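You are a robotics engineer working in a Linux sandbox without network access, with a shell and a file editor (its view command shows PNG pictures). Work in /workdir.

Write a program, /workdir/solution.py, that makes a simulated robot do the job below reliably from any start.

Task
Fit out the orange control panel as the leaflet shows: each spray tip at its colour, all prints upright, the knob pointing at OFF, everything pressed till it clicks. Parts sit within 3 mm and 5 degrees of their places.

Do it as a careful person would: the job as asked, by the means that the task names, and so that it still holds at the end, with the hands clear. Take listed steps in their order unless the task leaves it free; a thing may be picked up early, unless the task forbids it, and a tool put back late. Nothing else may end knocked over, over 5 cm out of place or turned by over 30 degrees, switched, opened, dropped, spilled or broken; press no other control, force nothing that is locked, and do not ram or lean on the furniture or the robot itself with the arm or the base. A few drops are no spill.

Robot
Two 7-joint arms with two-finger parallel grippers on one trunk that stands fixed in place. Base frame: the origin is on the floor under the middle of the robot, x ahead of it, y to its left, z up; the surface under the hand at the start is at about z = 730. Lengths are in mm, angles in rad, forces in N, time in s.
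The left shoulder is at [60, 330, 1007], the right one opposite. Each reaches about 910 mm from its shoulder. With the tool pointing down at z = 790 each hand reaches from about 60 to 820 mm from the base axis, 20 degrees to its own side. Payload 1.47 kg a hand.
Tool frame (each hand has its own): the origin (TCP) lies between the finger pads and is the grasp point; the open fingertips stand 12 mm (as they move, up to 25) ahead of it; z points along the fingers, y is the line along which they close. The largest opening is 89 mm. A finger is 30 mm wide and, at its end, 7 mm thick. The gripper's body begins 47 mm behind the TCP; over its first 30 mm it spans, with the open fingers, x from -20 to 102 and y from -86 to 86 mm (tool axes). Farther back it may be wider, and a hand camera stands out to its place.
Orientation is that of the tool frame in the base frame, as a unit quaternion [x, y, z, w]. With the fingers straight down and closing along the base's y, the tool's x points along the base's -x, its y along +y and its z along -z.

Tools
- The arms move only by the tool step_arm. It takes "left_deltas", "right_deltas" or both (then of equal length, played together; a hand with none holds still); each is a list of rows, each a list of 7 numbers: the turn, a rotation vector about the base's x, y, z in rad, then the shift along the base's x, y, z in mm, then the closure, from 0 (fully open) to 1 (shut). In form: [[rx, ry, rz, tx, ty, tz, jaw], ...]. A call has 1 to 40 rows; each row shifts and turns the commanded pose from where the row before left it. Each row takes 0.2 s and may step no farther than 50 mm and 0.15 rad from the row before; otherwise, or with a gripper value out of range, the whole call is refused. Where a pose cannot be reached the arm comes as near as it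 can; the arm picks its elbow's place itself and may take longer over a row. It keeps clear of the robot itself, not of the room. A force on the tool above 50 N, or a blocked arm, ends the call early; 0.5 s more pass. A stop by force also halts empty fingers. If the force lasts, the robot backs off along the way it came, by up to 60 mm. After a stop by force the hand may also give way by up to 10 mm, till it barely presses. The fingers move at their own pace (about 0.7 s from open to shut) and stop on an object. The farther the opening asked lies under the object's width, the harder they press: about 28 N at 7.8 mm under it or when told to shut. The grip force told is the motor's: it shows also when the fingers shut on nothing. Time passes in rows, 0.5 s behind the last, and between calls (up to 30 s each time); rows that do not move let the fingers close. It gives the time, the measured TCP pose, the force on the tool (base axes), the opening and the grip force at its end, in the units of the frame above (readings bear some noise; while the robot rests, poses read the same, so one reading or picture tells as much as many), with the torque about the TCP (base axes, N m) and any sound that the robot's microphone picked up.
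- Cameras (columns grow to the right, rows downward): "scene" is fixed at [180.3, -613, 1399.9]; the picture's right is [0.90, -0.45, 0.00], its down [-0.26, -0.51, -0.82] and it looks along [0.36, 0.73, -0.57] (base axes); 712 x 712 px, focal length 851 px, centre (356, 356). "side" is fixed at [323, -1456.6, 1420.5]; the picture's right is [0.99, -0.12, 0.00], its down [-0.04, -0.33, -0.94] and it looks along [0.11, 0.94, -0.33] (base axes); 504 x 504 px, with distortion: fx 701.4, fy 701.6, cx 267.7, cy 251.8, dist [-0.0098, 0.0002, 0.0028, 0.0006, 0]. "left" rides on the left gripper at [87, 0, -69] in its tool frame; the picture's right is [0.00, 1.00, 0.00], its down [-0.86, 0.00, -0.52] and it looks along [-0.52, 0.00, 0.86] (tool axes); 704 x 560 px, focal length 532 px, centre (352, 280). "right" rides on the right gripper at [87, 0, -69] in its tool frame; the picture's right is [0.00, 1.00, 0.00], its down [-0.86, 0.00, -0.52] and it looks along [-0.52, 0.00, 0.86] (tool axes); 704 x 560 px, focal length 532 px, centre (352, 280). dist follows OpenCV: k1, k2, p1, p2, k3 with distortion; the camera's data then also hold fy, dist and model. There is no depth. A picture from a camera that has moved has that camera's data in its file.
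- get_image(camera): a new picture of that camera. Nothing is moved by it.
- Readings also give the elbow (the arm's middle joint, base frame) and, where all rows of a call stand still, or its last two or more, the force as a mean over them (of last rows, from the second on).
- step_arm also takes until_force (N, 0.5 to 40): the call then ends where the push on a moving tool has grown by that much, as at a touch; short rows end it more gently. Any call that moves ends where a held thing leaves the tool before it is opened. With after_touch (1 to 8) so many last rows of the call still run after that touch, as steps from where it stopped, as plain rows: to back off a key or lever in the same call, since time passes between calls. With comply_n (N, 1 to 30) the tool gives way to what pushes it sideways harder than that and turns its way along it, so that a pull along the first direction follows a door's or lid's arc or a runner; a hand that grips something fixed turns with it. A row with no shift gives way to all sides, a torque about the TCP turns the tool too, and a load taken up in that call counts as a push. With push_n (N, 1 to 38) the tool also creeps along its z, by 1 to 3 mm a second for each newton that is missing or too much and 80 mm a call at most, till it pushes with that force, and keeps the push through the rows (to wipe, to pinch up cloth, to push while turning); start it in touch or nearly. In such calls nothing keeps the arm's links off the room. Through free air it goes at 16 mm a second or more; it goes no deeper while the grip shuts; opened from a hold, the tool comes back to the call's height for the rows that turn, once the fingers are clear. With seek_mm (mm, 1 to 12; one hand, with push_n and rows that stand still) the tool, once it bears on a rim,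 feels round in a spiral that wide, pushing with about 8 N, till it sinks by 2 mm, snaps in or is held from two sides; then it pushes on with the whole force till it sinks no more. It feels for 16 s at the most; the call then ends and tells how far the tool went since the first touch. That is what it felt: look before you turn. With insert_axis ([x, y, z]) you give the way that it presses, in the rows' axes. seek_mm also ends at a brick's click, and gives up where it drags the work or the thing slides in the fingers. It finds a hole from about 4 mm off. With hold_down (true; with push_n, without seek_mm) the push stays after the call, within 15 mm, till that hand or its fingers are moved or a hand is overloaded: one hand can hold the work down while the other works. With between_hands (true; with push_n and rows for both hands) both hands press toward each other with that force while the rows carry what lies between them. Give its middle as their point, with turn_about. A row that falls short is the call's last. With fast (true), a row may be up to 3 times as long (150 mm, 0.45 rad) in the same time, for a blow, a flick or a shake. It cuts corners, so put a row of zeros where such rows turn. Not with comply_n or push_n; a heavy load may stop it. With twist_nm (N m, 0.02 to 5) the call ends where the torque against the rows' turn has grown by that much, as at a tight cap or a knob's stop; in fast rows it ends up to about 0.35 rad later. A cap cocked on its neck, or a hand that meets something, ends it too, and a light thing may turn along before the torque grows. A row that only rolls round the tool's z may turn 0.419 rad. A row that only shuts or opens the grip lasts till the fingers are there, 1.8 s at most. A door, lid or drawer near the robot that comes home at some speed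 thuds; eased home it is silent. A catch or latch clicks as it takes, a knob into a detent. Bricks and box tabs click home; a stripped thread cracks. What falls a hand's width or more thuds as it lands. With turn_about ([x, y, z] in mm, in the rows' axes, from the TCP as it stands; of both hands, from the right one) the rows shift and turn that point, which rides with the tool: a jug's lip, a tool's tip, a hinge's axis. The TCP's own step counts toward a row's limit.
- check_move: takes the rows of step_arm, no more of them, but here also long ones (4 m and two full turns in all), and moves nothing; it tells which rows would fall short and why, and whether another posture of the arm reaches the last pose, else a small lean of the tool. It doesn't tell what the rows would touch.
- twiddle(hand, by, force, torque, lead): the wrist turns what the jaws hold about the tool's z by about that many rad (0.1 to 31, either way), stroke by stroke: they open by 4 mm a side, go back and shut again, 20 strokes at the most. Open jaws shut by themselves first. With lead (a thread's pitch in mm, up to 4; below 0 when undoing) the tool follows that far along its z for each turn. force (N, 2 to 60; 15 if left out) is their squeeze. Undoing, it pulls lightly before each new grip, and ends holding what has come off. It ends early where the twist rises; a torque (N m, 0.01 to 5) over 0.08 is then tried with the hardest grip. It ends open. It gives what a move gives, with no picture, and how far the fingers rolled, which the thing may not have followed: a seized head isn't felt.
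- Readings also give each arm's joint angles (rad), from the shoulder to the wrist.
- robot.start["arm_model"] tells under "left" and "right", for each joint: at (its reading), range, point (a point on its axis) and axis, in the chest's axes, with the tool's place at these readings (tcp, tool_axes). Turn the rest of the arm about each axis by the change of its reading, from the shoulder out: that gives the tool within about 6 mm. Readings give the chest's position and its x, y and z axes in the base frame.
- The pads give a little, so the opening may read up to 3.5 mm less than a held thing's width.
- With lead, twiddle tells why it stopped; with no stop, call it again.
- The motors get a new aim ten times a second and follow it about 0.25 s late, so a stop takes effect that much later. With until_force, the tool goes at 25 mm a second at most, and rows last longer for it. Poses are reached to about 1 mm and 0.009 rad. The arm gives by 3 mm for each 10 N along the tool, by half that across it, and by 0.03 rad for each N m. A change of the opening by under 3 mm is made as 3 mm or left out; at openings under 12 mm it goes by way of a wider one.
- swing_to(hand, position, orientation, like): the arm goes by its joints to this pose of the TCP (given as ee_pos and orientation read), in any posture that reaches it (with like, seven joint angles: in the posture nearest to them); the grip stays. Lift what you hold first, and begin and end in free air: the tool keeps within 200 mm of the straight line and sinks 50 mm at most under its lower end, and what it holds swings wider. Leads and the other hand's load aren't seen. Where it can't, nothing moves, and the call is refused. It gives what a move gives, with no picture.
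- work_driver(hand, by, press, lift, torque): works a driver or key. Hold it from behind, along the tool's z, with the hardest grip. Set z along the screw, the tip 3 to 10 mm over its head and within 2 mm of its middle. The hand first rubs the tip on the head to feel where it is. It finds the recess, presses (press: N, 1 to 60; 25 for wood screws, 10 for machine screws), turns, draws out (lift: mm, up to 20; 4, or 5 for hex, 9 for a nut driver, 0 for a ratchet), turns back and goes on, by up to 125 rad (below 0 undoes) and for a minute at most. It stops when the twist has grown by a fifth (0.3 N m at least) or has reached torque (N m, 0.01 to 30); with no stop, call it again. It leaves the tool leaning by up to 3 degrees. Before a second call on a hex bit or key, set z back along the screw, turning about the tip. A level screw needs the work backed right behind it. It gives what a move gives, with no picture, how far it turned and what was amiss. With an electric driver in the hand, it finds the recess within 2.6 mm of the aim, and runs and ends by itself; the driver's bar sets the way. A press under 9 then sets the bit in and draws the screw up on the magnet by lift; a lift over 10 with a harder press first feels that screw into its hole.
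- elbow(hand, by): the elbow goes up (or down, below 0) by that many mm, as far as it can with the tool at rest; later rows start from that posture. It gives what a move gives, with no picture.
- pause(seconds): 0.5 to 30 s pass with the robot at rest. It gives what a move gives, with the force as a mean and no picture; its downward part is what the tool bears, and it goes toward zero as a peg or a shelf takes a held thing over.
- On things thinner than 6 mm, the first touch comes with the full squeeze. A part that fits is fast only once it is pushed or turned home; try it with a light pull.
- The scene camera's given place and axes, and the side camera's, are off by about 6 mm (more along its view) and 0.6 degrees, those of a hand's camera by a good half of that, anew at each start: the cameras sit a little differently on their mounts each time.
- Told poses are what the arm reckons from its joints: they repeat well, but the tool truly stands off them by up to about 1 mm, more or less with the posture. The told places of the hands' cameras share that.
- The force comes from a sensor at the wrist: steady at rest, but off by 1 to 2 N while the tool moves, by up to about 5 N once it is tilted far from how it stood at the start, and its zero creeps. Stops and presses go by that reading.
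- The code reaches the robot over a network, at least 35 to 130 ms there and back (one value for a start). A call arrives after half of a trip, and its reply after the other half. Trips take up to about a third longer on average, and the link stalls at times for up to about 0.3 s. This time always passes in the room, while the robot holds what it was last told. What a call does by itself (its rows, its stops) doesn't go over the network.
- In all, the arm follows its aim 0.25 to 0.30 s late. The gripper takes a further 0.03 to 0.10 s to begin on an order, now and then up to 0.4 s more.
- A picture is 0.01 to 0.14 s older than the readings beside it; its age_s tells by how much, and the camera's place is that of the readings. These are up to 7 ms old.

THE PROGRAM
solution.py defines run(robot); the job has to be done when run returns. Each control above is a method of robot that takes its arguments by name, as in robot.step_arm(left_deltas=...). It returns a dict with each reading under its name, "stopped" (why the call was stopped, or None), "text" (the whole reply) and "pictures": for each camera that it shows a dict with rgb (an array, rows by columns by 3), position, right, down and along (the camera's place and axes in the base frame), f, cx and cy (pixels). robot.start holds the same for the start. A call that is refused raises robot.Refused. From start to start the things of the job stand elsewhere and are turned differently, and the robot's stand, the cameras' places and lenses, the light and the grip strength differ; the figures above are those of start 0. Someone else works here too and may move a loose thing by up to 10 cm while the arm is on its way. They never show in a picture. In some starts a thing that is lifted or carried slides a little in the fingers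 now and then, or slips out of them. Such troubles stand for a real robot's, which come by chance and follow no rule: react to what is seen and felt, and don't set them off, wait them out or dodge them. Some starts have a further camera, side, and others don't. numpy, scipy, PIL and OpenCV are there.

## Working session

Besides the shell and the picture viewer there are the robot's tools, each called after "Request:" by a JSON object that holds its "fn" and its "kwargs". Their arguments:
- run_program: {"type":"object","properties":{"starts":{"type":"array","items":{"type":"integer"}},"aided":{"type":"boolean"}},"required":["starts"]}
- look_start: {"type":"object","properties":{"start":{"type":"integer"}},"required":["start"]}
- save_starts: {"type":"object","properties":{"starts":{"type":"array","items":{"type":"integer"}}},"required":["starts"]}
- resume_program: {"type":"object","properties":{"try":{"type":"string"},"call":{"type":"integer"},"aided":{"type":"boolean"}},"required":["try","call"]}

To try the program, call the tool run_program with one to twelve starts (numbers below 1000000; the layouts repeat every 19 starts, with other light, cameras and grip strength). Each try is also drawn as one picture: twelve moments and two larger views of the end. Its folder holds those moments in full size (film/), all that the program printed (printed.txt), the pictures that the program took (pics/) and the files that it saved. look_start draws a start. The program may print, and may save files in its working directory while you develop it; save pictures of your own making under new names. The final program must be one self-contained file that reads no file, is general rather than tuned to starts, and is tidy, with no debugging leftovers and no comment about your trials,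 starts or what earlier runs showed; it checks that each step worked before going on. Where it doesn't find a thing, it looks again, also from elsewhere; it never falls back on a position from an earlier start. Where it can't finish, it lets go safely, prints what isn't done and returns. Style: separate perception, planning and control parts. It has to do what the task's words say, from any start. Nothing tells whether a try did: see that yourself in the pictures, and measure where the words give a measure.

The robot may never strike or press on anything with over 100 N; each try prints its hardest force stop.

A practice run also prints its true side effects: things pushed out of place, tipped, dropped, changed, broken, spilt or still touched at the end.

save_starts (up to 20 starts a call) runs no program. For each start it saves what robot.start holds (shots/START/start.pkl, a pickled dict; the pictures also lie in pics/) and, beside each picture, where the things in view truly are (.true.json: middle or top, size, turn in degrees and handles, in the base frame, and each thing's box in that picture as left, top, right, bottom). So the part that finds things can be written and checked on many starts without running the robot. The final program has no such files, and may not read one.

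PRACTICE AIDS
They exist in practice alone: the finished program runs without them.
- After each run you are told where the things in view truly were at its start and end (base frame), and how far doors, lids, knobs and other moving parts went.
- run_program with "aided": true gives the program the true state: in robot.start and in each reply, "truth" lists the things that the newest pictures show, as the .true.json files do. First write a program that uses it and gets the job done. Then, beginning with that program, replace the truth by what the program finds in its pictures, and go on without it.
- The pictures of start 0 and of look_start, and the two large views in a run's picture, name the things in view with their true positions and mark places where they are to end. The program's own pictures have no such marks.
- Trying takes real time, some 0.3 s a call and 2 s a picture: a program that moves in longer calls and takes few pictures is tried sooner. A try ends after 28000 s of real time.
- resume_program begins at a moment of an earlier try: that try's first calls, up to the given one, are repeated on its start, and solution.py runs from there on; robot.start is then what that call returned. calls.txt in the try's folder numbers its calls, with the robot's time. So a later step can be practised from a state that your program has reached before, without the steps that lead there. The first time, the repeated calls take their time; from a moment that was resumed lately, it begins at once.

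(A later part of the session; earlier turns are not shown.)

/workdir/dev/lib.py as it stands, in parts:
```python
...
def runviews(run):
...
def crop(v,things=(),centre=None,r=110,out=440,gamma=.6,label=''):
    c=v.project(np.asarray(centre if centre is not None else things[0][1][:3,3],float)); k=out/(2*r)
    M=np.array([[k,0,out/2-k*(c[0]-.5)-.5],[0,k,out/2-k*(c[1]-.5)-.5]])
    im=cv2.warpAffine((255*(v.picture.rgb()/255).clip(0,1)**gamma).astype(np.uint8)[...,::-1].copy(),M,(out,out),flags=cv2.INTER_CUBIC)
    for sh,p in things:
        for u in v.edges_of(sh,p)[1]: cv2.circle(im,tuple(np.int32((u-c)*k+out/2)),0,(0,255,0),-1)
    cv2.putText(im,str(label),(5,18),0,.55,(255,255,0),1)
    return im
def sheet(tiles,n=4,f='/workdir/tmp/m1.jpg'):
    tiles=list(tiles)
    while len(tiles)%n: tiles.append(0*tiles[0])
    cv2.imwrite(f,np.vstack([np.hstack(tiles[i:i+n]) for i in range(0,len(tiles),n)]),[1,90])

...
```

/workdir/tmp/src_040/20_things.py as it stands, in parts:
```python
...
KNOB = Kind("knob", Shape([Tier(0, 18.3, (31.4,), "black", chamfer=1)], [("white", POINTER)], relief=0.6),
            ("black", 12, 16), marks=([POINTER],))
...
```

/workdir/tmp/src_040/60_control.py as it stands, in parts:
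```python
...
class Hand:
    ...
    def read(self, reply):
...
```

Request:
{"fn": "run_program", "kwargs": {"starts": [11,12,13,14,15,16,17,18]}}

```text
start 11: the program ran to its end; ended at 4408 s after 2101 calls; force stops 0; side effects: none; picture: runs/042_start11/film.png
truly, at the start (base frame, mm): control panel middle [626.0, 132.0, 753.0], turned -93.0 degrees; grommet middle [457.0, 296.0, 737.0], turned 156.0 degrees; red spray tip middle [629.0, -85.0, 750.0], turned -90.0 degrees; grommet middle [742.0, 120.0, 737.0], turned -168.0 degrees; yellow spray tip middle [436.0, -145.0, 741.0], turned 24.0 degrees; grommet middle [386.0, 132.0, 737.0], turned 72.0 degrees; green spray tip middle [744.0, -127.0, 741.0], turned 133.0 degrees; grommet middle [346.0, 185.0, 737.0], turned -124.0 degrees; white spray tip middle [467.0, -10.0, 741.0], turned -172.0 degrees; grommet middle [671.0, 333.0, 737.0], turned -125.0 degrees; black spray tip middle [582.0, -54.0, 741.0], turned -23.0 degrees; pressure gauge middle [446.0, 58.0, 743.0], turned -66.0 degrees; hour meter middle [373.0, -3.0, 742.0], turned -86.0 degrees; blue indicator middle [550.0, 322.0, 741.0], turned 171.0 degrees; rocker unit middle [745.0, 42.0, 744.0], turned -112.0 degrees; soap knob middle [459.0, 143.0, 739.0], turned 99.0 degrees
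truly, at the end (base frame, mm): control panel middle [626.0, 134.0, 753.0], turned -94.0 degrees; grommet middle [666.0, 131.0, 765.0], turned 163.0 degrees; red spray tip middle [629.0, -85.0, 750.0], turned -90.0 degrees; grommet middle [660.0, 27.0, 765.0], turned 128.0 degrees; yellow spray tip middle [436.0, -145.0, 741.0], turned 24.0 degrees; grommet middle [673.0, 235.0, 765.0], turned -160.0 degrees; green spray tip middle [744.0, -127.0, 741.0], turned 133.0 degrees; grommet middle [669.0, 183.0, 765.0], turned -99.0 degrees; white spray tip middle [467.0, -10.0, 741.0], turned -172.0 degrees; grommet middle [663.0, 79.0, 765.0], turned 80.0 degrees; black spray tip middle [582.0, -54.0, 741.0], turned -23.0 degrees; pressure gauge middle [599.0, 237.0, 762.0], turned -94.0 degrees; hour meter middle [594.0, 172.0, 761.0], turned -94.0 degrees; blue indicator middle [591.0, 120.0, 766.0], turned 129.0 degrees; rocker unit middle [589.0, 78.0, 763.0], turned -93.0 degrees; soap knob middle [403.0, 53.0, 746.0], turned -36.0 degrees
Setback: the grommet isn't where it was.
Setback: the knob slipped out of the fingers.
Setback: the knob slipped out of the fingers.
Setback: the knob isn't where it was.
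Setback: no part can be brought to the knob at (110, -34) on the panel.
Setback: the knob isn't where it was.
Setback: the knob isn't where it was.
Setback: the knob isn't where it was.
Setback: the fingers missed the knob.
Setback: the knob isn't where it was.
Not done: the knob at (110, -34) on the panel; the red tip at (-104, 40) on the panel; the yellow tip at (-52, 40) on the panel; the green tip at (0, 40) on the panel; the white tip at (52, 40) on the panel; the black tip at (104, 40) on the panel.

start 12: the program ran to its end; ended at 5331 s after 2834 calls; force stops 0; side effects: none; picture: runs/042_start12/film.png
truly, at the start (base frame, mm): control panel middle [636.0, 190.0, 753.0], turned -89.0 degrees; grommet middle [706.0, 491.0, 737.0], turned 127.0 degrees; red spray tip middle [679.0, -35.0, 750.0], turned -90.0 degrees; grommet middle [468.0, 152.0, 737.0], turned -115.0 degrees; yellow spray tip middle [556.0, 2.0, 741.0], turned 74.0 degrees; grommet middle [694.0, 408.0, 737.0], turned -82.0 degrees; green spray tip middle [764.0, -37.0, 742.0], turned -4.0 degrees; grommet middle [784.0, 265.0, 737.0], turned -112.0 degrees; white spray tip middle [591.0, -35.0, 750.0], turned -90.0 degrees; grommet middle [527.0, 283.0, 737.0], turned 17.0 degrees; black spray tip middle [607.0, -90.0, 741.0], turned -48.0 degrees; pressure gauge middle [445.0, -46.0, 743.0], turned 38.0 degrees; hour meter middle [440.0, 64.0, 742.0], turned 131.0 degrees; blue indicator middle [746.0, 363.0, 741.0], turned -45.0 degrees; rocker unit middle [631.0, 439.0, 744.0], turned 76.0 degrees; soap knob middle [510.0, 85.0, 739.0], turned -160.0 degrees
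truly, at the end (base frame, mm): control panel middle [638.0, 193.0, 753.0], turned -89.0 degrees; grommet middle [680.0, 90.0, 765.0], turned -4.0 degrees; red spray tip middle [676.0, 298.0, 772.0], turned -154.0 degrees; grommet middle [676.0, 298.0, 765.0], turned 69.0 degrees; yellow spray tip middle [174.0, 20.0, 57.0], turned 176.0 degrees; grommet middle [679.0, 142.0, 765.0], turned 166.0 degrees; green spray tip middle [678.0, 194.0, 772.0], turned -52.0 degrees; grommet middle [678.0, 194.0, 765.0], turned 131.0 degrees; white spray tip middle [679.0, 142.0, 772.0], turned 88.0 degrees; grommet middle [677.0, 246.0, 765.0], turned 41.0 degrees; black spray tip middle [680.0, 90.0, 772.0], turned 178.0 degrees; pressure gauge middle [602.0, 294.0, 762.0], turned -88.0 degrees; hour meter middle [603.0, 228.0, 761.0], turned -89.0 degrees; blue indicator middle [604.0, 176.0, 766.0], turned 5.0 degrees; rocker unit middle [605.0, 134.0, 763.0], turned -90.0 degrees; soap knob middle [606.0, 82.0, 774.0], turned -90.0 degrees
Setback: the grommet slipped out of the fingers.
Setback: the grommet slipped out of the fingers.
Setback: the grommet slipped out of the fingers.
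Setback: the gauge isn't where it was.
Setback: the gauge slipped out of the fingers.
Setback: the indicator slipped out of the fingers.
Setback: the knob slipped out of the fingers.
Setback: the red tip slipped out of the fingers.
Setback: the green tip lies badly in the fingers.
Setback: the red tip slipped out of the fingers.
Setback: the white tip isn't where it was.
Setback: no part can be brought to the yellow tip at (-52, 40) on the panel.
GIVEUP ['the yellow tip at (-52, 40) on the panel']
Setback: no part can be brought to the yellow tip at (-52, 40) on the panel.
The panel is fitted out.

start 13: the program ran to its end; ended at 3450 s after 1888 calls; force stops 0; side effects: none; picture: runs/042_start13/film.png
truly, at the start (base frame, mm): control panel middle [612.0, 186.0, 753.0], turned -88.0 degrees; grommet middle [307.0, 305.0, 737.0], turned -43.0 degrees; red spray tip middle [636.0, -73.0, 741.0], turned -67.0 degrees; grommet middle [586.0, 390.0, 737.0], turned 50.0 degrees; yellow spray tip middle [333.0, 55.0, 741.0], turned 60.0 degrees; grommet middle [744.0, 131.0, 737.0], turned 132.0 degrees; green spray tip middle [745.0, -105.0, 741.0], turned 0.0 degrees; grommet middle [725.0, 234.0, 737.0], turned -117.0 degrees; white spray tip middle [478.0, -120.0, 741.0], turned -127.0 degrees; grommet middle [488.0, 332.0, 737.0], turned -168.0 degrees; black spray tip middle [566.0, -94.0, 741.0], turned -58.0 degrees; pressure gauge middle [367.0, 130.0, 743.0], turned 27.0 degrees; hour meter middle [494.0, 18.0, 742.0], turned 12.0 degrees; blue indicator middle [434.0, 92.0, 741.0], turned -55.0 degrees; rocker unit middle [741.0, 76.0, 744.0], turned -175.0 degrees; soap knob middle [495.0, 180.0, 739.0], turned 6.0 degrees
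truly, at the end (base frame, mm): control panel middle [610.0, 190.0, 753.0], turned -87.0 degrees; grommet middle [650.0, 192.0, 765.0], turned 80.0 degrees; red spray tip middle [645.0, 296.0, 772.0], turned -90.0 degrees; grommet middle [655.0, 88.0, 765.0], turned 100.0 degrees; yellow spray tip middle [647.0, 244.0, 772.0], turned 28.0 degrees; grommet middle [652.0, 140.0, 765.0], turned -89.0 degrees; green spray tip middle [650.0, 192.0, 772.0], turned 43.0 degrees; grommet middle [647.0, 244.0, 765.0], turned 56.0 degrees; white spray tip middle [735.0, -89.0, 746.0], turned 2.0 degrees; grommet middle [645.0, 296.0, 765.0], turned -16.0 degrees; black spray tip middle [655.0, 88.0, 772.0], turned -102.0 degrees; pressure gauge middle [571.0, 290.0, 762.0], turned -87.0 degrees; hour meter middle [574.0, 224.0, 761.0], turned -87.0 degrees; blue indicator middle [577.0, 172.0, 766.0], turned 29.0 degrees; rocker unit middle [579.0, 130.0, 763.0], turned -88.0 degrees; soap knob middle [581.0, 78.0, 774.0], turned -86.0 degrees
Setback: the grommet slipped out of the fingers.
Setback: the fingers missed the grommet.
Setback: the grommet slipped out of the fingers.
Setback: the grommet slipped out of the fingers.
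Setback: the grommet slipped out of the fingers.
Setback: the yellow tip slipped out of the fingers.
Setback: the white tip slipped out of the fingers.
Setback: the red tip slipped out of the fingers.
Setback: no part can be brought to the white tip at (52, 40) on the panel.
GIVEUP ['the white tip at (52, 40) on the panel']
Setback: no part can be brought to the white tip at (52, 40) on the panel.
The panel is fitted out.

start 14: the program ran to its end; ended at 4172 s after 2229 calls; force stops 0; side effects: none; picture: runs/042_start14/film.png
truly, at the start (base frame, mm): control panel middle [628.0, 115.0, 753.0], turned -89.0 degrees; grommet middle [542.0, 341.0, 737.0], turned 3.0 degrees; red spray tip middle [692.0, -122.0, 741.0], turned -31.0 degrees; grommet middle [699.0, 428.0, 737.0], turned -142.0 degrees; yellow spray tip middle [497.0, -85.0, 750.0], turned -90.0 degrees; grommet middle [565.0, 398.0, 737.0], turned -169.0 degrees; green spray tip middle [742.0, -34.0, 741.0], turned 147.0 degrees; grommet middle [425.0, 316.0, 737.0], turned 21.0 degrees; white spray tip middle [466.0, -156.0, 741.0], turned 176.0 degrees; grommet middle [658.0, 319.0, 737.0], turned -180.0 degrees; black spray tip middle [585.0, -85.0, 750.0], turned -90.0 degrees; pressure gauge middle [439.0, 110.0, 743.0], turned -153.0 degrees; hour meter middle [307.0, -17.0, 742.0], turned -122.0 degrees; blue indicator middle [407.0, 229.0, 741.0], turned 90.0 degrees; rocker unit middle [737.0, 132.0, 744.0], turned 119.0 degrees; soap knob middle [488.0, -5.0, 739.0], turned -27.0 degrees
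truly, at the end (base frame, mm): control panel middle [631.0, 113.0, 753.0], turned -91.0 degrees; grommet middle [672.0, 216.0, 765.0], turned 154.0 degrees; red spray tip middle [672.0, 216.0, 772.0], turned 25.0 degrees; grommet middle [670.0, 8.0, 765.0], turned -157.0 degrees; yellow spray tip middle [672.0, 164.0, 772.0], turned -76.0 degrees; grommet middle [672.0, 164.0, 765.0], turned 164.0 degrees; green spray tip middle [671.0, 112.0, 772.0], turned 146.0 degrees; grommet middle [670.0, 60.0, 765.0], turned -50.0 degrees; white spray tip middle [670.0, 60.0, 772.0], turned 168.0 degrees; grommet middle [671.0, 112.0, 765.0], turned 131.0 degrees; black spray tip middle [670.0, 8.0, 772.0], turned -76.0 degrees; pressure gauge middle [598.0, 215.0, 762.0], turned -91.0 degrees; hour meter middle [598.0, 149.0, 761.0], turned -91.0 degrees; blue indicator middle [597.0, 97.0, 766.0], turned 161.0 degrees; rocker unit middle [596.0, 55.0, 763.0], turned -91.0 degrees; soap knob middle [596.0, 3.0, 774.0], turned -91.0 degrees
Setback: the grommet isn't where it was.
Setback: the grommet slipped out of the fingers.
Setback: the grommet slipped out of the fingers.
Setback: the grommet isn't where it was.
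Setback: the grommet slipped out of the fingers.
Setback: the grommet slipped out of the fingers.
Setback: the grommet slipped out of the fingers.
Setback: the rocker slipped out of the fingers.
Setback: the indicator slipped out of the fingers.
Setback: the black tip slipped out of the fingers.
Setback: the red tip slipped out of the fingers.
The panel is fitted out.

start 15: the program ran to its end; ended at 5979 s after 3041 calls; force stops 0; side effects: none; picture: runs/042_start15/film.png
truly, at the start (base frame, mm): control panel middle [652.0, 144.0, 753.0], turned -88.0 degrees; grommet middle [458.0, -26.0, 737.0], turned -104.0 degrees; red spray tip middle [654.0, -120.0, 741.0], turned 27.0 degrees; grommet middle [397.0, 398.0, 737.0], turned -7.0 degrees; yellow spray tip middle [497.0, -204.0, 741.0], turned -68.0 degrees; grommet middle [485.0, 258.0, 737.0], turned 98.0 degrees; green spray tip middle [722.0, -39.0, 741.0], turned -120.0 degrees; grommet middle [648.0, 338.0, 737.0], turned -70.0 degrees; white spray tip middle [541.0, -85.0, 750.0], turned -90.0 degrees; grommet middle [407.0, 303.0, 737.0], turned 128.0 degrees; black spray tip middle [593.0, -54.0, 741.0], turned 173.0 degrees; pressure gauge middle [447.0, 123.0, 743.0], turned 166.0 degrees; hour meter middle [408.0, 46.0, 742.0], turned 153.0 degrees; blue indicator middle [586.0, 419.0, 741.0], turned -136.0 degrees; rocker unit middle [519.0, 320.0, 744.0], turned -133.0 degrees; soap knob middle [510.0, 26.0, 739.0], turned -90.0 degrees
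truly, at the end (base frame, mm): control panel middle [647.0, 143.0, 753.0], turned -92.0 degrees; grommet middle [692.0, 245.0, 765.0], turned 58.0 degrees; red spray tip middle [692.0, 245.0, 772.0], turned -141.0 degrees; grommet middle [458.0, 486.0, 743.0], turned 74.0 degrees; yellow spray tip middle [690.0, 193.0, 772.0], turned -132.0 degrees; grommet middle [685.0, 89.0, 765.0], turned -160.0 degrees; green spray tip middle [687.0, 141.0, 772.0], turned 62.0 degrees; grommet middle [687.0, 141.0, 765.0], turned -133.0 degrees; white spray tip middle [685.0, 89.0, 772.0], turned -32.0 degrees; grommet middle [690.0, 193.0, 765.0], turned 37.0 degrees; black spray tip middle [593.0, -54.0, 741.0], turned 173.0 degrees; pressure gauge middle [618.0, 246.0, 762.0], turned -93.0 degrees; hour meter middle [615.0, 180.0, 761.0], turned -92.0 degrees; blue indicator middle [613.0, 128.0, 766.0], turned -50.0 degrees; rocker unit middle [611.0, 86.0, 763.0], turned -92.0 degrees; soap knob middle [544.0, 26.0, 746.0], turned -106.0 degrees
Setback: the grommet slipped out of the fingers.
Setback: the grommet doesn't sit in its seat.
Setback: the grommet slipped out of the fingers.
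Setback: no part can be brought to the grommet at (104, 40) on the panel.
GIVEUP ['the grommet at (104, 40) on the panel']
Setback: no part can be brought to the grommet at (104, 40) on the panel.
Setback: the rocker slipped out of the fingers.
Setback: the rocker slipped out of the fingers.
Setback: the knob slipped out of the fingers.
Setback: the knob isn't where it was.
Setback: the fingers missed the knob.
Setback: the knob isn't where it was.
Setback: the knob isn't where it was.
Setback: no part can be brought to the knob at (110, -34) on the panel.
GIVEUP ['the knob at (110, -34) on the panel']
Setback: no part can be brought to the knob at (110, -34) on the panel.
Setback: the yellow tip slipped out of the fingers.
The panel is fitted out.

start 16: the program ran to its end; ended at 5628 s after 2993 calls; force stops 0; side effects: none; picture: runs/042_start16/film.png
truly, at the start (base frame, mm): control panel middle [668.0, 108.0, 753.0], turned -82.0 degrees; grommet middle [522.0, 391.0, 737.0], turned 63.0 degrees; red spray tip middle [629.0, -85.0, 750.0], turned -90.0 degrees; grommet middle [490.0, 119.0, 737.0], turned -122.0 degrees; yellow spray tip middle [497.0, -85.0, 750.0], turned -90.0 degrees; grommet middle [654.0, 355.0, 737.0], turned -127.0 degrees; green spray tip middle [673.0, -85.0, 750.0], turned -90.0 degrees; grommet middle [539.0, 311.0, 737.0], turned 142.0 degrees; white spray tip middle [541.0, -85.0, 750.0], turned -90.0 degrees; grommet middle [716.0, 305.0, 737.0], turned 144.0 degrees; black spray tip middle [585.0, -85.0, 750.0], turned -90.0 degrees; pressure gauge middle [410.0, 125.0, 743.0], turned 51.0 degrees; hour meter middle [715.0, -142.0, 742.0], turned 123.0 degrees; blue indicator middle [595.0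, 343.0, 741.0], turned 50.0 degrees; rocker unit middle [344.0, 20.0, 744.0], turned -6.0 degrees; soap knob middle [474.0, 332.0, 739.0], turned -137.0 degrees
truly, at the end (base frame, mm): control panel middle [665.0, 101.0, 753.0], turned -82.0 degrees; grommet middle [712.0, 55.0, 765.0], turned -91.0 degrees; red spray tip middle [689.0, 210.0, 772.0], turned -105.0 degrees; grommet middle [689.0, 210.0, 765.0], turned -21.0 degrees; yellow spray tip middle [697.0, 158.0, 772.0], turned 173.0 degrees; grommet middle [704.0, 107.0, 765.0], turned 73.0 degrees; green spray tip middle [704.0, 107.0, 772.0], turned 34.0 degrees; grommet middle [697.0, 158.0, 765.0], turned -60.0 degrees; white spray tip middle [712.0, 55.0, 772.0], turned -54.0 degrees; grommet middle [719.0, 4.0, 765.0], turned -178.0 degrees; black spray tip middle [635.0, -61.0, 746.0], turned 81.0 degrees; pressure gauge middle [616.0, 197.0, 762.0], turned -82.0 degrees; hour meter middle [626.0, 132.0, 761.0], turned -81.0 degrees; blue indicator middle [633.0, 80.0, 766.0], turned 105.0 degrees; rocker unit middle [639.0, 39.0, 763.0], turned -81.0 degrees; soap knob middle [647.0, -13.0, 774.0], turned -82.0 degrees
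Setback: the grommet slipped out of the fingers.
Setback: the grommet slipped out of the fingers.
Setback: the grommet slipped out of the fingers.
Setback: the gauge slipped out of the fingers.
Setback: the meter slipped out of the fingers.
Setback: the gauge slipped out of the fingers.
Setback: the meter slipped out of the fingers.
Setback: no part can be brought to the gauge at (-102, -34) on the panel.
Setback: the indicator slipped out of the fingers.
Setback: the red tip slipped out of the fingers.
Setback: the yellow tip slipped out of the fingers.
Setback: the black tip slipped out of the fingers.
Setback: the left arm has no clear way.
Setback: no part can be brought to the black tip at (104, 40) on the panel.
GIVEUP ['the black tip at (104, 40) on the panel']
Setback: no part can be brought to the black tip at (104, 40) on the panel.
The panel is fitted out.

start 17: the program ran to its end; ended at 3579 s after 2053 calls; force stops 0; side effects: none; picture: runs/042_start17/film.png
truly, at the start (base frame, mm): control panel middle [624.0, 155.0, 753.0], turned -91.0 degrees; grommet middle [672.0, 478.0, 737.0], turned -24.0 degrees; red spray tip middle [630.0, -77.0, 741.0], turned -97.0 degrees; grommet middle [294.0, 309.0, 737.0], turned -94.0 degrees; yellow spray tip middle [351.0, 14.0, 741.0], turned 96.0 degrees; grommet middle [612.0, 376.0, 737.0], turned -30.0 degrees; green spray tip middle [691.0, -99.0, 741.0], turned -51.0 degrees; grommet middle [676.0, 423.0, 737.0], turned -137.0 degrees; white spray tip middle [541.0, -35.0, 750.0], turned -90.0 degrees; grommet middle [711.0, 368.0, 737.0], turned -120.0 degrees; black spray tip middle [585.0, -35.0, 750.0], turned -90.0 degrees; pressure gauge middle [418.0, 73.0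, 743.0], turned 35.0 degrees; hour meter middle [369.0, 206.0, 742.0], turned -62.0 degrees; blue indicator middle [494.0, 359.0, 741.0], turned -169.0 degrees; rocker unit middle [418.0, 284.0, 744.0], turned 148.0 degrees; soap knob middle [496.0, 75.0, 739.0], turned 25.0 degrees
truly, at the end (base frame, mm): control panel middle [627.0, 152.0, 753.0], turned -92.0 degrees; grommet middle [665.0, 99.0, 765.0], turned 124.0 degrees; red spray tip middle [670.0, 255.0, 772.0], turned -174.0 degrees; grommet middle [664.0, 47.0, 765.0], turned -175.0 degrees; yellow spray tip middle [668.0, 203.0, 772.0], turned 108.0 degrees; grommet middle [668.0, 203.0, 765.0], turned 167.0 degrees; green spray tip middle [667.0, 151.0, 772.0], turned -56.0 degrees; grommet middle [667.0, 151.0, 765.0], turned -35.0 degrees; white spray tip middle [665.0, 99.0, 772.0], turned 134.0 degrees; grommet middle [670.0, 255.0, 765.0], turned -53.0 degrees; black spray tip middle [664.0, 47.0, 772.0], turned -42.0 degrees; pressure gauge middle [596.0, 255.0, 762.0], turned -94.0 degrees; hour meter middle [594.0, 189.0, 761.0], turned -92.0 degrees; blue indicator middle [592.0, 137.0, 766.0], turned 95.0 degrees; rocker unit middle [591.0, 95.0, 763.0], turned -92.0 degrees; soap knob middle [590.0, 43.0, 774.0], turned -91.0 degrees
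Setback: the grommet slipped out of the fingers.
Setback: the grommet slipped out of the fingers.
Setback: the grommet slipped out of the fingers.
Setback: the meter slipped out of the fingers.
Setback: the indicator slipped out of the fingers.
Setback: the knob slipped out of the fingers.
Setback: the black tip slipped out of the fingers.
Setback: the yellow tip slipped out of the fingers.
Setback: the black tip slipped out of the fingers.
Setback: the red tip slipped out of the fingers.
The panel is fitted out.

start 18: the program ran to its end; ended at 5599 s after 3015 calls; force stops 0; side effects: cp tip2 on the floor; cp grommet1 is still touched; picture: runs/042_start18/film.png
truly, at the start (base frame, mm): control panel middle [649.0, 122.0, 753.0], turned -75.0 degrees; grommet middle [442.0, 78.0, 737.0], turned 166.0 degrees; red spray tip middle [646.0, -126.0, 741.0], turned -111.0 degrees; grommet middle [618.0, 381.0, 737.0], turned -48.0 degrees; yellow spray tip middle [323.0, -106.0, 741.0], turned -29.0 degrees; grommet middle [411.0, 168.0, 737.0], turned 35.0 degrees; green spray tip middle [750.0, -131.0, 741.0], turned 163.0 degrees; grommet middle [522.0, 327.0, 737.0], turned 96.0 degrees; white spray tip middle [541.0, -85.0, 750.0], turned -90.0 degrees; grommet middle [408.0, 283.0, 737.0], turned -71.0 degrees; black spray tip middle [591.0, -117.0, 741.0], turned 173.0 degrees; pressure gauge middle [283.0, 211.0, 743.0], turned -102.0 degrees; hour meter middle [522.0, -141.0, 742.0], turned 118.0 degrees; blue indicator middle [370.0, 105.0, 741.0], turned -111.0 degrees; rocker unit middle [426.0, -23.0, 744.0], turned 34.0 degrees; soap knob middle [490.0, 131.0, 739.0], turned -114.0 degrees
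truly, at the end (base frame, mm): control panel middle [651.0, 124.0, 753.0], turned -76.0 degrees; grommet middle [664.0, 234.0, 765.0], turned 169.0 degrees; red spray tip middle [664.0, 234.0, 772.0], turned 89.0 degrees; grommet middle [157.0, 39.0, 748.0], turned -148.0 degrees; yellow spray tip middle [677.0, 184.0, 772.0], turned -166.0 degrees; grommet middle [677.0, 184.0, 765.0], turned -26.0 degrees; green spray tip middle [-656.0, 92.0, 11.0], turned -119.0 degrees; grommet middle [703.0, 83.0, 765.0], turned -67.0 degrees; white spray tip middle [703.0, 83.0, 772.0], turned 101.0 degrees; grommet middle [690.0, 133.0, 765.0], turned 121.0 degrees; black spray tip middle [591.0, -117.0, 741.0], turned 173.0 degrees; pressure gauge middle [593.0, 214.0, 762.0], turned -75.0 degrees; hour meter middle [609.0, 150.0, 761.0], turned -76.0 degrees; blue indicator middle [622.0, 100.0, 766.0], turned 169.0 degrees; rocker unit middle [633.0, 59.0, 763.0], turned -76.0 degrees; soap knob middle [646.0, 9.0, 774.0], turned -75.0 degrees
Setback: the grommet slipped out of the fingers.
Setback: the grommet isn't where it was.
Setback: the grommet slipped out of the fingers.
Setback: the grommet slipped out of the fingers.
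Setback: the grommet slipped out of the fingers.
Setback: no part can be brought to the grommet at (104, 40) on the panel.
GIVEUP ['the grommet at (104, 40) on the panel']
Setback: no part can be brought to the grommet at (104, 40) on the panel.
Setback: the rocker slipped out of the fingers.
Setback: the indicator slipped out of the fingers.
Setback: the indicator slipped out of the fingers.
Setback: the green tip slipped out of the fingers.
Setback: no part can be brought to the red tip at (-104, 40) on the panel.
Setback: the red tip slipped out of the fingers.
Setback: the red tip slipped out of the fingers.
Setback: no part can be brought to the green tip at (0, 40) on the panel.
GIVEUP ['the green tip at (0, 40) on the panel']
Setback: no part can be brought to the green tip at (0, 40) on the panel.
The panel is fitted out.
```

```bash
cd /workdir; awk '/DROP knob/{f=1} f' runs/042_start11/notes.txt | grep -v "slab\|rack\|fits\|stock\|HEARD" | cut -c1-170 | head -48; echo; awk '/DROP knob/{f=1} f' runs/042_start15/notes.txt | grep -v "slab\|rack\|fits\|stock\|HEARD"| cut -c1-170 | head -32; sed -n '185,306p' src/20_things.py
```

```text
765 DROP knob [528.1 86.0 890.8] [8.9 -7.3 0.0]
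766 SETBACK Setback('the knob slipped out of the fingers') 
848 inspect knob 0.71 [470.6 84.6 739.3] 5 0.61 [470.4 84.9 739.7] up179
848 == knob [470.4 85.0 748.8] up179 [('left', 180, (1.1)), ('left', -125, (1.9)), ('right', 55, (1.9)), ('left', 0, (1.1))]
852 seen 0.61 [0.2 -0.1 -0.1|-0.1 -0.2 -0.0]
855 seen 0.52 [0.0 0.2 0.1|0.0 -0.1 0.0]
860 grip 31.60 31.40 27.10 [0.2 0.8 0.1] [-0.4 0.2 0.4|-0.1 -0.0 -0.1]
865 in hand 0.67 [0.5 -0.1 -0.9|0.6 -0.1 -1.0] 31.60
867 down [-0.2 -0.9 1.7|0.1 0.2 0.0] True
869 == knob [424.8 144.1 748.3] up180 [('left', -125, (1.9)), ('right', 55, (1.9)), ('left', 0, (1.1))]
874 seen 0.31 [0.4 -0.2 0.0|0.0 -0.0 0.0]
877 seen 0.31 [-0.4 0.0 0.0|-0.0 0.1 0.0]
883 grip 31.60 31.40 26.30 [-1.5 1.3 0.7] [-0.5 0.3 -0.1|-0.2 0.1 -0.4]
887 DROP knob [398.6 49.5 937.3] [2.4 -13.2 0.0]
888 SETBACK Setback('the knob slipped out of the fingers') 
970 inspect knob 0.59 [410.2 61.5 739.6] 5 0.52 [410.4 61.1 738.9] up180
970 == knob [410.4 61.1 748.1] up180 [('right', -125, (2.3)), ('left', 55, (1.9)), ('left', 0, (1.1))]
975 seen 0.46 [-0.6 -0.2 -0.0|0.0 0.3 0.0]
978 seen 0.39 [1.8 0.7 0.0|-0.0 -0.0 0.0]
979 == knob [411.7 61.6 748.1] up180 [('left', 180, (1.1)), ('right', -125, (1.9)), ('left', 55, (1.9)), ('left', 0, (1.1))]
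985 seen 0.63 [-1.3 -0.6 0.1|0.0 -0.1 -0.0]
988 seen 0.59 [-0.2 -0.4 0.1|0.1 -0.2 -0.0]
998 grip 31.60 31.40 26.70 [-0.1 0.6 0.1] [0.4 0.1 0.1|-0.0 -0.2 -0.2]
1003 in hand 0.69 [-0.7 -0.1 -0.0|0.5 -2.0 -0.2] 31.60
1005 down [-0.1 -0.5 0.2|-0.2 -0.1 -0.1] True
1007 == knob [424.9 144.5 748.3] up180 [('right', -125, (1.9)), ('left', 55, (1.9)), ('left', 0, (1.1))]
1012 seen 0.49 [0.5 0.8 -0.0|0.0 -0.3 -0.0]
1015 seen 0.50 [-1.7 -0.5 0.0|0.0 0.0 0.0]
1022 grip 31.60 31.40 27.00 [-0.2 -0.9 1.2] [-0.1 -0.4 0.9|-0.1 0.1 -0.0]
1028 in hand 0.59 [0.2 -0.0 0.1|-0.1 1.1 0.1] 31.60
1030 down [-1.0 -0.6 1.0|-0.2 -0.3 0.3] True
1032 == knob [409.0 54.4 745.7] up90 [('left', 55, (1.9)), ('left', 0, (1.1))]
1038 seen 0.77 [-14.1 -12.2 0.1|1.0 0.2 -179.6]
1039 == knob [394.9 42.2 745.8] up89 [('right', 55, (1.9)), ('left', 0, (1.1))]
1045 seen 0.68 [12.7 13.0 0.4|-1.1 -0.3 179.5]
1046 == knob [407.6 55.2 746.2] up90 [('left', 55, (1.9)), ('left', 0, (1.1))]
1052 seen 0.75 [-13.0 -13.2 -0.0|1.4 0.6 -179.5]
1053 == knob [394.6 41.9 746.1] up89 [('right', 55, (1.9)), ('left', 0, (1.1))]
1059 seen 0.69 [12.9 13.3 0.2|-1.4 -0.7 179.2]
1060 == knob [407.5 55.2 746.4] up90 [('left', 55, (1.9)), ('left', 0, (1.1))]
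1066 seen 0.76 [-12.9 -13.4 -0.0|1.4 0.6 -179.2]
1067 == knob [394.6 41.9 746.4] up89 [('right', 55, (1.9)), ('left', 0, (1.1))]
1073 seen 0.69 [13.3 13.3 0.1|-1.3 -0.6 179.5]
1074 == knob [407.9 55.2 746.5] up90 [('left', 55, (1.9)), ('left', 0, (1.1))]
1080 seen 0.76 [-13.8 -13.5 -0.1|1.1 0.4 -179.3]
1081 == knob [394.1 41.7 746.4] up89 [('right', 55, (1.9)), ('left', 0, (1.1))]
1087 seen 0.67 [12.5 12.7 1.1|-12.1 -11.5 178.5]
1088 == knob [406.6 54.5 747.5] up100 [('right', -90, (1.1)), ('right', 55, (1.9)), ('left', 0, (1.1))]


@dataclass(eq=False)
class Kind:
    """A kind of part. Its origin lies on its axis, at the shoulder that comes to rest on the panel.

    `cue` is a patch of colour that gives it away: (colour, height on its axis, radius).
    `marks` tell which way up its print is: each a list of polygons, lighter than their ground unless `ink` is -1.
    """
    name: str
    shape: Shape
    cue: tuple
    lies: bool = False
    is_soft: bool = False
    marks: tuple = ()
    ink: int = 1

    @property
    def has_print(self):
        return bool(self.marks)

    @property
    def entry(self):
        """How far the part slides into its hole, or onto its shaft."""
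        return -self.shape.low or SHAFT.high

    @property
    def well_in(self):
        """The height over its seat from which the part slides on by itself, as far as its catch."""
        return 0.4 * self.entry

    @property
    def standing(self):
        return shift(z=-self.shape.low)

    @property
    def inverted(self):
        return shift(z=self.shape.high) @ turn(y=np.pi)

    @property
    def lying(self):
        """The ways to lie on a side."""
        widths = self.shape.head.width
        return [shift(z=widths[k % len(widths)] / 2) @ turn(y=np.pi / 2) @ turn(z=k * np.pi / 2)
                for k in range(1 if self.shape.head.is_round else 4)]

    @property
    def propped(self):
        """The ways to lie on a side, sunk until the end of the stem is down too."""
        poses = []
        for rest in self.lying if self.shape.low else []:
            gap = rest[2, 3] - self.shape.tiers[0].width[int(abs(rest[2, 1]) > 0.5)] / 2
            poses.append(turn(y=-np.arctan2(gap, self.entry)) @ rest)
        return poses

    @property
    def usual_rests(self):
        return self.lying if self.lies else [self.standing]

    @property
    def all_rests(self):
        return [self.standing, self.inverted, *self.lying]


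def strokes(width, *lines):
    """Thin oblongs along lines, each a list of points."""
    oblongs = []
    for start, end in (np.array(pair, float) for line in lines for pair in itertools.pairwise(line)):
        aside = unit(end - start)[::-1] * (width / 2, -width / 2)
        oblongs.append(np.array([start - aside, start + aside, end + aside, end - aside]))
    return oblongs


def letter_o(x, y, radius):
    return [*circle(x, y, radius)[::6], (x + radius, y)]


def letter_f(x, y):
    return [(x, y - 2.1), (x, y + 2), (x + 2.4, y + 2)], [(x, y), (x + 2.2, y)]


def dial():
    """The gauge's hub, its needle, which rests at the first tick, and its ticks."""
    ways = [np.array([np.cos(angle), np.sin(angle)]) for angle in np.radians(np.linspace(225, -45, 21))]
    ticks = [[(19.3 if k % 5 else 17.5) * way, 21.0 * way] for k, way in enumerate(ways)]
    return [HUB, *strokes(0.9, [0 * ways[0], 17 * ways[0]]), *strokes(0.45, *ticks)]


HUB = circle(0, 0, 2.15)
DISPLAY = oblong(0, 2.5, 36.3, 11.6)
POINTER = np.array([(-3.9, 0), (3.9, 0), (0, 15.2)])
WORD_ON = strokes(0.7, letter_o(-2.7, 5.8, 2.2), [(1.2, 3.3), (1.2, 8.3), (4.8, 3.3), (4.8, 8.3)])
WORD_OFF = strokes(0.7, letter_o(-3.7, -6.9, 1.9), *letter_f(-0.3, -6.9), *letter_f(3.4, -6.9))

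GROMMET = Kind("grommet",
               Shape([Tier(-7, 0, (18,), "black", 12.3, lead=0.8),
                      Tier(0, 8, (26,), "black", 12.3, chamfer=1, countersink=1.2)]),
               ("black", 4, 13), is_soft=True)
GAUGE = Kind("gauge",
             Shape([Tier(-15.5, 0, (41.4,), "black"), Tier(0, 11.5, (50,), "steel", 45, chamfer=0.9),
                    Tier(0, 9.3, (45,), "white")], [("any", HUB)], relief=0.5),
             ("white", 10, 23), marks=(dial(),), ink=-1)
METER = Kind("meter",
             Shape([Tier(-16.2, 0, (39.6, 20.2), "black", lead=1.2), Tier(0, 8.8, (45.8, 26.2), "black", chamfer=0.8)],
                   [("display", DISPLAY)]),
             ("display", 9, 13), marks=([DISPLAY],))
ROCKER = Kind("rocker",
              Shape([Tier(-16.5, 0, (18.2, 25.6), "black", lead=1), Tier(0, 7.8, (23.7, 31.7), "black", chamfer=0.6),
                     Tier(7.8, 10.5, (16.3, 24), "red")]),
              ("red", 10, 11), marks=(WORD_ON, WORD_OFF))
INDICATOR = Kind("indicator",
                 Shape([Tier(-11.8, 0, (15.8,), "black", lead=0.4), Tier(0, 9.1, (22,), "steel", chamfer=1),
                        Tier(9.1, 11.4, (16.4,), "blue"), Tier(11.4, 14.7, (9,), "blue", is_dome=True)]),
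                 ("blue", 10, 6), lies=True)
KNOB = Kind("knob", Shape([Tier(0, 18.3, (31.4,), "black", chamfer=1)], [("white", POINTER)], relief=0.6),
            ("black", 12, 16), marks=([POINTER],))
TIP_STEM = [Tier(-17, -12.4, (11.8,), "steel"), Tier(-12.4, -9.1, (9.4,), "steel"), Tier(-9.1, 0, (11.8,), "steel")]
TIPS = {colour: Kind(f"{colour} tip",
                     Shape([*TIP_STEM, Tier(0, 15.9, (21.9,), colour, 14.6, chamfer=1), Tier(0, 10, (14.6,), colour)],
                           [("steel", circle(0, 0, 4.7))], relief=1.8),
                     (colour, 8, 10), lies=True)
        for colour in TIP_COLOURS}
KINDS = [GROMMET, METER, GAUGE, ROCKER, INDICATOR, KNOB, *TIPS.values()]
```

```bash
cd /workdir && cat > /tmp/d.py <<'E'
exec(open('/workdir/dev/lib.py').read())
g=runviews('042_start11'); k=KNOB
tiles=[]
for c,p in ((852,(470,85,739)),(874,(425,144,739)),(1012,(425,144,739)),(1038,(403,50,745)),(1045,(403,50,745)),(1028,None)):
    c=max(x for x in g.calls if x<=c); v=g(c)
    tiles.append(crop(v,[],p if p else v.tool[:3,3]+20*v.tool[:3,2],r=70 if p else 150,out=300,label=c))
g2=runviews('042_start15')
for c in [x for x in g2.calls if 1800<x<2200][::1]:
    pass
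print(''.join(l for l in open('runs/042_start15/notes.txt') if ('knob' in l and 'stock' not in l))[:2500])
sheet(tiles,6)
E
python3 /tmp/d.py; sed -n '28,135p' src/20_things.py; sed -n 1,40p src/35_prints.py
```

```text
1566 == knob [510.5 26.6 729.9] up0 [('left', 0, (1.1))]
1587 SETBACK Setback('the knob slipped out of the fingers') 
1669 inspect knob 0.45 [545.3 26.3 745.8] 5 0.59 [544.3 26.6 746.1] up90
1669 == knob [553.1 24.1 746.1] up90 [('left', 55, (1.9)), ('left', 0, (1.1))]
1674 == knob [535.7 27.4 746.2] up91 [('right', 110, (1.2)), ('right', 55, (1.9)), ('left', 0, (1.1))]
1680 == knob [539.6 31.5 745.7] up86 [('right', 55, (2.1)), ('left', 0, (1.1))]
1686 == knob [536.1 28.0 745.8] up86 [('right', 110, (1.2)), ('right', 55, (1.9)), ('left', 0, (1.1))]
1692 == knob [553.1 24.4 747.0] up91 [('right', 55, (2.0)), ('left', 0, (1.1))]
1698 == knob [533.4 29.1 747.1] up91 [('right', 110, (1.2)), ('left', 55, (1.9)), ('left', 0, (1.1))]
1704 == knob [541.7 31.1 747.0] up80 [('right', 48, (2.1)), ('left', 0, (1.1))]
1710 == knob [534.3 25.3 748.3] up90 [('right', 110, (1.2)), ('left', 55, (1.9)), ('left', 0, (1.1))]
1716 == knob [541.3 31.2 747.8] up80 [('right', 48, (2.1)), ('left', 0, (1.1))]
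1722 == knob [535.1 27.6 746.8] up89 [('right', 110, (1.3)), ('left', 55, (1.9)), ('left', 0, (1.1))]
1728 == knob [541.0 31.6 746.7] up79 [('right', 48, (2.0)), ('left', 0, (1.1))]
1733 SETBACK Setback("the knob isn't where it was") 
1810 inspect knob 0.30 [464.4 486.9 745.7] 2 0.30 [455.5 486.5 743.5] up148
1826 inspect knob 0.50 [545.0 26.3 746.2] 5 0.58 [544.0 26.9 745.8] up90
1826 == knob [552.8 24.5 745.8] up90 [('left', 55, (1.9)), ('left', 0, (1.1))]
1831 == knob [535.2 27.6 745.8] up91 [('right', 110, (1.2)), ('left', 55, (1.9)), ('left', 0, (1.1))]
1837 == knob [539.0 31.2 745.6] up86 [('right', -35, (2.3)), ('left', 0, (1.1))]
1843 == knob [535.4 28.6 748.9] up100 [('right', 110, (1.2)), ('left', 55, (1.9)), ('left', 0, (1.1))]
1851 == knob [541.7 31.4 752.9] up135 [('right', 135, (2.1)), ('left', 55, (1.9)), ('left', 0, (1.1))]
1856 == knob [537.8 28.2 753.0] up135 [('right', 125, (1.5)), ('left', 55, (1.9)), ('left', 0, (1.1))]
1861 == knob [538.5 28.1 753.2] up145 [('right', 135, (1.7)), ('left', 55, (1.9)), ('left', 0, (1.1))]
1869 == knob [539.9 26.9 752.6] up149 [('left', -160, (1.2)), ('right', 145, (1.9)), ('left', 55, (1.9)), ('left', 0, (1.1))]
1886 SETBACK Setback('the fingers missed the knob') 
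1970 inspect knob 0.55 [545.2 25.0 746.0] 5 0.59 [544.3 26.1 746.0] up90
1970 == knob [553.1 23.7 746.0] up90 [('left', 55, (1.9)), ('left', 0, (1.1))]
1975 == knob [535.6 26.7 746.0] up90 [('right', 110, (1.2)), ('left', 55, (1.9)), ('left', 0, (1.1))]
1981 == k
@dataclass
class Tier:
    """A slice of a thing between two heights: a cylinder or tube of one width, or a box of two.

    Its top edge may have a chamfer, its bottom edge a lead-in and its bore a countersink.
    """
    low: float
    high: float
    width: tuple
    colour: str
    bore: float = 0.0
    chamfer: float = 0.0
    lead: float = 0.0
    countersink: float = 0.0
    is_dome: bool = False

    @property
    def is_round(self):
        return len(self.width) == 1

    def outline(self, inset=0.0):
        width = np.subtract(self.width, 2 * inset)
        return circle(0, 0, width[0] / 2) if self.is_round else oblong(0, 0, *width)

    def rims(self):
        """Its level edges, each as (corners, height). A dome has none."""
        rims = {(self.lead, self.low), (0, self.low + self.lead),
                (0, self.high - self.chamfer), (self.chamfer, self.high)}
        if self.bore:
            wall = (self.width[0] - self.bore) / 2
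            rims |= {(wall, self.low), (wall, self.high - self.countersink), (wall - self.countersink, self.high)}
        return [(self.outline(inset), z) for inset, z in sorted(rims) if not self.is_dome]

    def first_hit(self, eye, rays):
        """How far along each ray from the eye the tier is met; inf where it is missed."""
        def slab(axis, low, high):
            ends = (np.array([[low], [high]]) - eye[axis]) / (rays[:, axis] + 1e-12)
            return ends.min(0), ends.max(0)

        def tube(radius):
            a, b = (rays[:, :2] ** 2).sum(1) + 1e-12, rays[:, :2] @ eye[:2]
            square = b * b - a * (eye[:2] @ eye[:2] - radius ** 2)
            root = np.where(square > 0, np.sqrt(np.abs(square)), -np.inf)
            return (-b - root) / a, (-b + root) / a

        spans = [slab(2, self.low, self.high)]
        if self.is_round:
            spans += [tube(self.width[0] / 2)]
        else:
            spans += [slab(axis, -width / 2, width / 2) for axis, width in enumerate(self.width)]
        enter, leave = np.max([s[0] for s in spans], 0), np.min([s[1] for s in spans], 0)
        if self.bore:
            into, out = tube(self.bore / 2)
            enter = np.where((enter > into) & (enter < out), out, enter)
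        return np.where((enter < leave) & (enter > 0), enter, np.inf)


class Shape:
    """Tiers stacked along z, with coloured patches on the last one's top. A print reads along x, upright along y."""

    def __init__(self, tiers, patches=(), spacing=1.2, relief=0.0):
        self.tiers, self.spacing, self.face = list(tiers), spacing, tiers[-1].high + relief
        self.low, self.high = min(t.low for t in tiers), max(t.high for t in tiers)
        self.middle = (self.low + self.high) / 2
        self.head = max(tiers, key=lambda tier: tier.width[0])
        self.radius = float(np.linalg.norm(self.head.width) / 2)
        self.paint = np.full((round(8 * self.radius) + 1,) * 2, COLOURS.index(tiers[-1].colour), np.uint8)
        for colour, corners in patches:
            cv2.fillPoly(self.paint, [np.int32(np.round((corners + self.radius) * 4))], COLOURS.index(colour))
        loops = [rim for tier in tiers for rim in tier.rims()]
        loops += [(corners, self.face) for _, corners in patches]
        lines = [(*along_polygon(corners, spacing), z) for corners, z in loops]
        points = np.vstack([np.c_[xy, np.full(len(xy), z)] for xy, _, z in lines])
        tangents = np.vstack([np.c_[direction, np.zeros(len(direction))] for _, direction, _ in lines])
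        _, first, count = np.unique(points.round(2), axis=0, return_index=True, return_counts=True)
        self.rim_points, self.rim_tangents = points[first[count == 1]], tangents[first[count == 1]]

    def cast(self, eye, rays):
        """For rays in the shape's frame: the distance to it, and the colour met (-1 for none)."""
        hits = np.array([tier.first_hit(eye, rays) for tier in self.tiers])
        distance = hits.min(0)
        met = np.isfinite(distance)
        colours = np.where(met, np.array([COLOURS.index(tier.colour) for tier in self.tiers])[hits.argmin(0)], -1)
        points = eye + rays * np.where(met, distance, 0)[:, None]
        on_top = met & (np.abs(points[:, 2] - self.tiers[-1].high) < 1e-4) & (hits.argmin(0) == len(hits) - 1)
        column, row = np.round((points[on_top, :2] + self.radius) * 4).astype(int).T
        colours[on_top] = self.paint[row, column]
        return distance, colours

    def edges(self, eye):
        """The edges that show from the eye, as (points, tangents) in the shape's frame."""
        points, tangents = [self.rim_points], [self.rim_tangents]
        for tier in (tier for tier in self.tiers if not tier.is_dome):
            if tier.is_round:
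                radius = tier.width[0] / 2
                spread_angle = np.arccos(min(1.0, radius / max(np.hypot(*eye[:2]), 1e-6)))
                angles = np.arctan2(eye[1], eye[0]) + np.array([-1, 1]) * spread_angle
                feet = radius * np.c_[np.cos(angles), np.sin(angles)]
            else:
                feet = tier.outline()
            heights = np.arange(tier.low + self.spacing, tier.high - self.spacing / 2, self.spacing)
            points.append(np.array([(*foot, z) for foot in feet for z in heights]).reshape(-1, 3))
            tangents.append(np.tile(UP, (len(points[-1]), 1)))
        points, tangents = np.vstack(points), np.vstack(tangents)
        rays = unit(points - eye)
        shown = self.cast(eye, rays)[0] > np.linalg.norm(points - eye, axis=1) - 1.0 - 1.5 * self.head.chamfer
        shown &= np.abs((rays * tangents).sum(1)) < 0.95
        return points[shown], tangents[shown]


def fit_print(kind, pose, view):
    """The pose, turned about its axis and slid across it so that the part's print lies on the picture's.

    Returns it with how well they match, from 0 to 1.
    """
    step, spare = 0.25, 10
    half = int(max(np.linalg.norm(np.vstack(mark), axis=1).max() for mark in kind.marks) / step) + 8

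    def detail(image, size):
        return cv2.GaussianBlur(image, (0, 0), size / step) - cv2.GaussianBlur(image, (0, 0), 3 * size / step)

    line = np.arange(-half - spare, half + spare + 1) * step
    pixels = view.project(carry(pose, np.stack(np.meshgrid(line, line, [kind.shape.face]), -1)[:, :, 0]))
    light = np.log(sample(view.picture.rgb(), pixels)[..., 1] + 25) * kind.ink
    drawings = [np.zeros((2 * half + 1,) * 2, np.uint8) for _ in kind.marks]
    for drawing, mark in zip(drawings, kind.marks):
        for corners in mark:
            cv2.fillPoly(drawing, [np.int32(np.round(16 * (corners / step + half)))], 1, shift=4)

    def matches(angles, size):
        picture = np.tanh(detail(light, size) / 0.08) * np.float32(view.shows(pixels))
        templates = [np.tanh(detail(np.float32(drawing), size) / 0.25) for drawing in drawings]
        for angle in angles:
            warp = cv2.getRotationMatrix2D((half, half), -np.degrees(angle), 1)
            maps = [cv2.matchTemplate(picture, cv2.warpAffine(t, warp, t.shape) / np.abs(t).sum(), cv2.TM_CCORR)
                    for t in templates]
            slip = np.mean([cv2.minMaxLoc(response)[3] for response in maps], 0) - spare
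            yield np.mean([response.max() for response in maps]), angle, *(slip * step)

    if not kind.shape.head.is_round:
        match, angle, _, _ = max(matches((0, np.pi), 0.35))
        return pose @ turn(z=angle), match
    rough = max(matches(np.radians(np.arange(0, 360, 3)), 0.6))[1]
    fine = np.array(list(matches(rough + np.radians(np.arange(-8, 8.1, 0.4)), 0.3)))
    weights = (fine[:, 0] - np.percentile(fine[:, 0], 70)).clip(1e-9)
    _, angle, x, y = weights @ fine / weights.sum()
    return pose @ shift(x, y) @ turn(z=angle), fine[:, 0].max()
```

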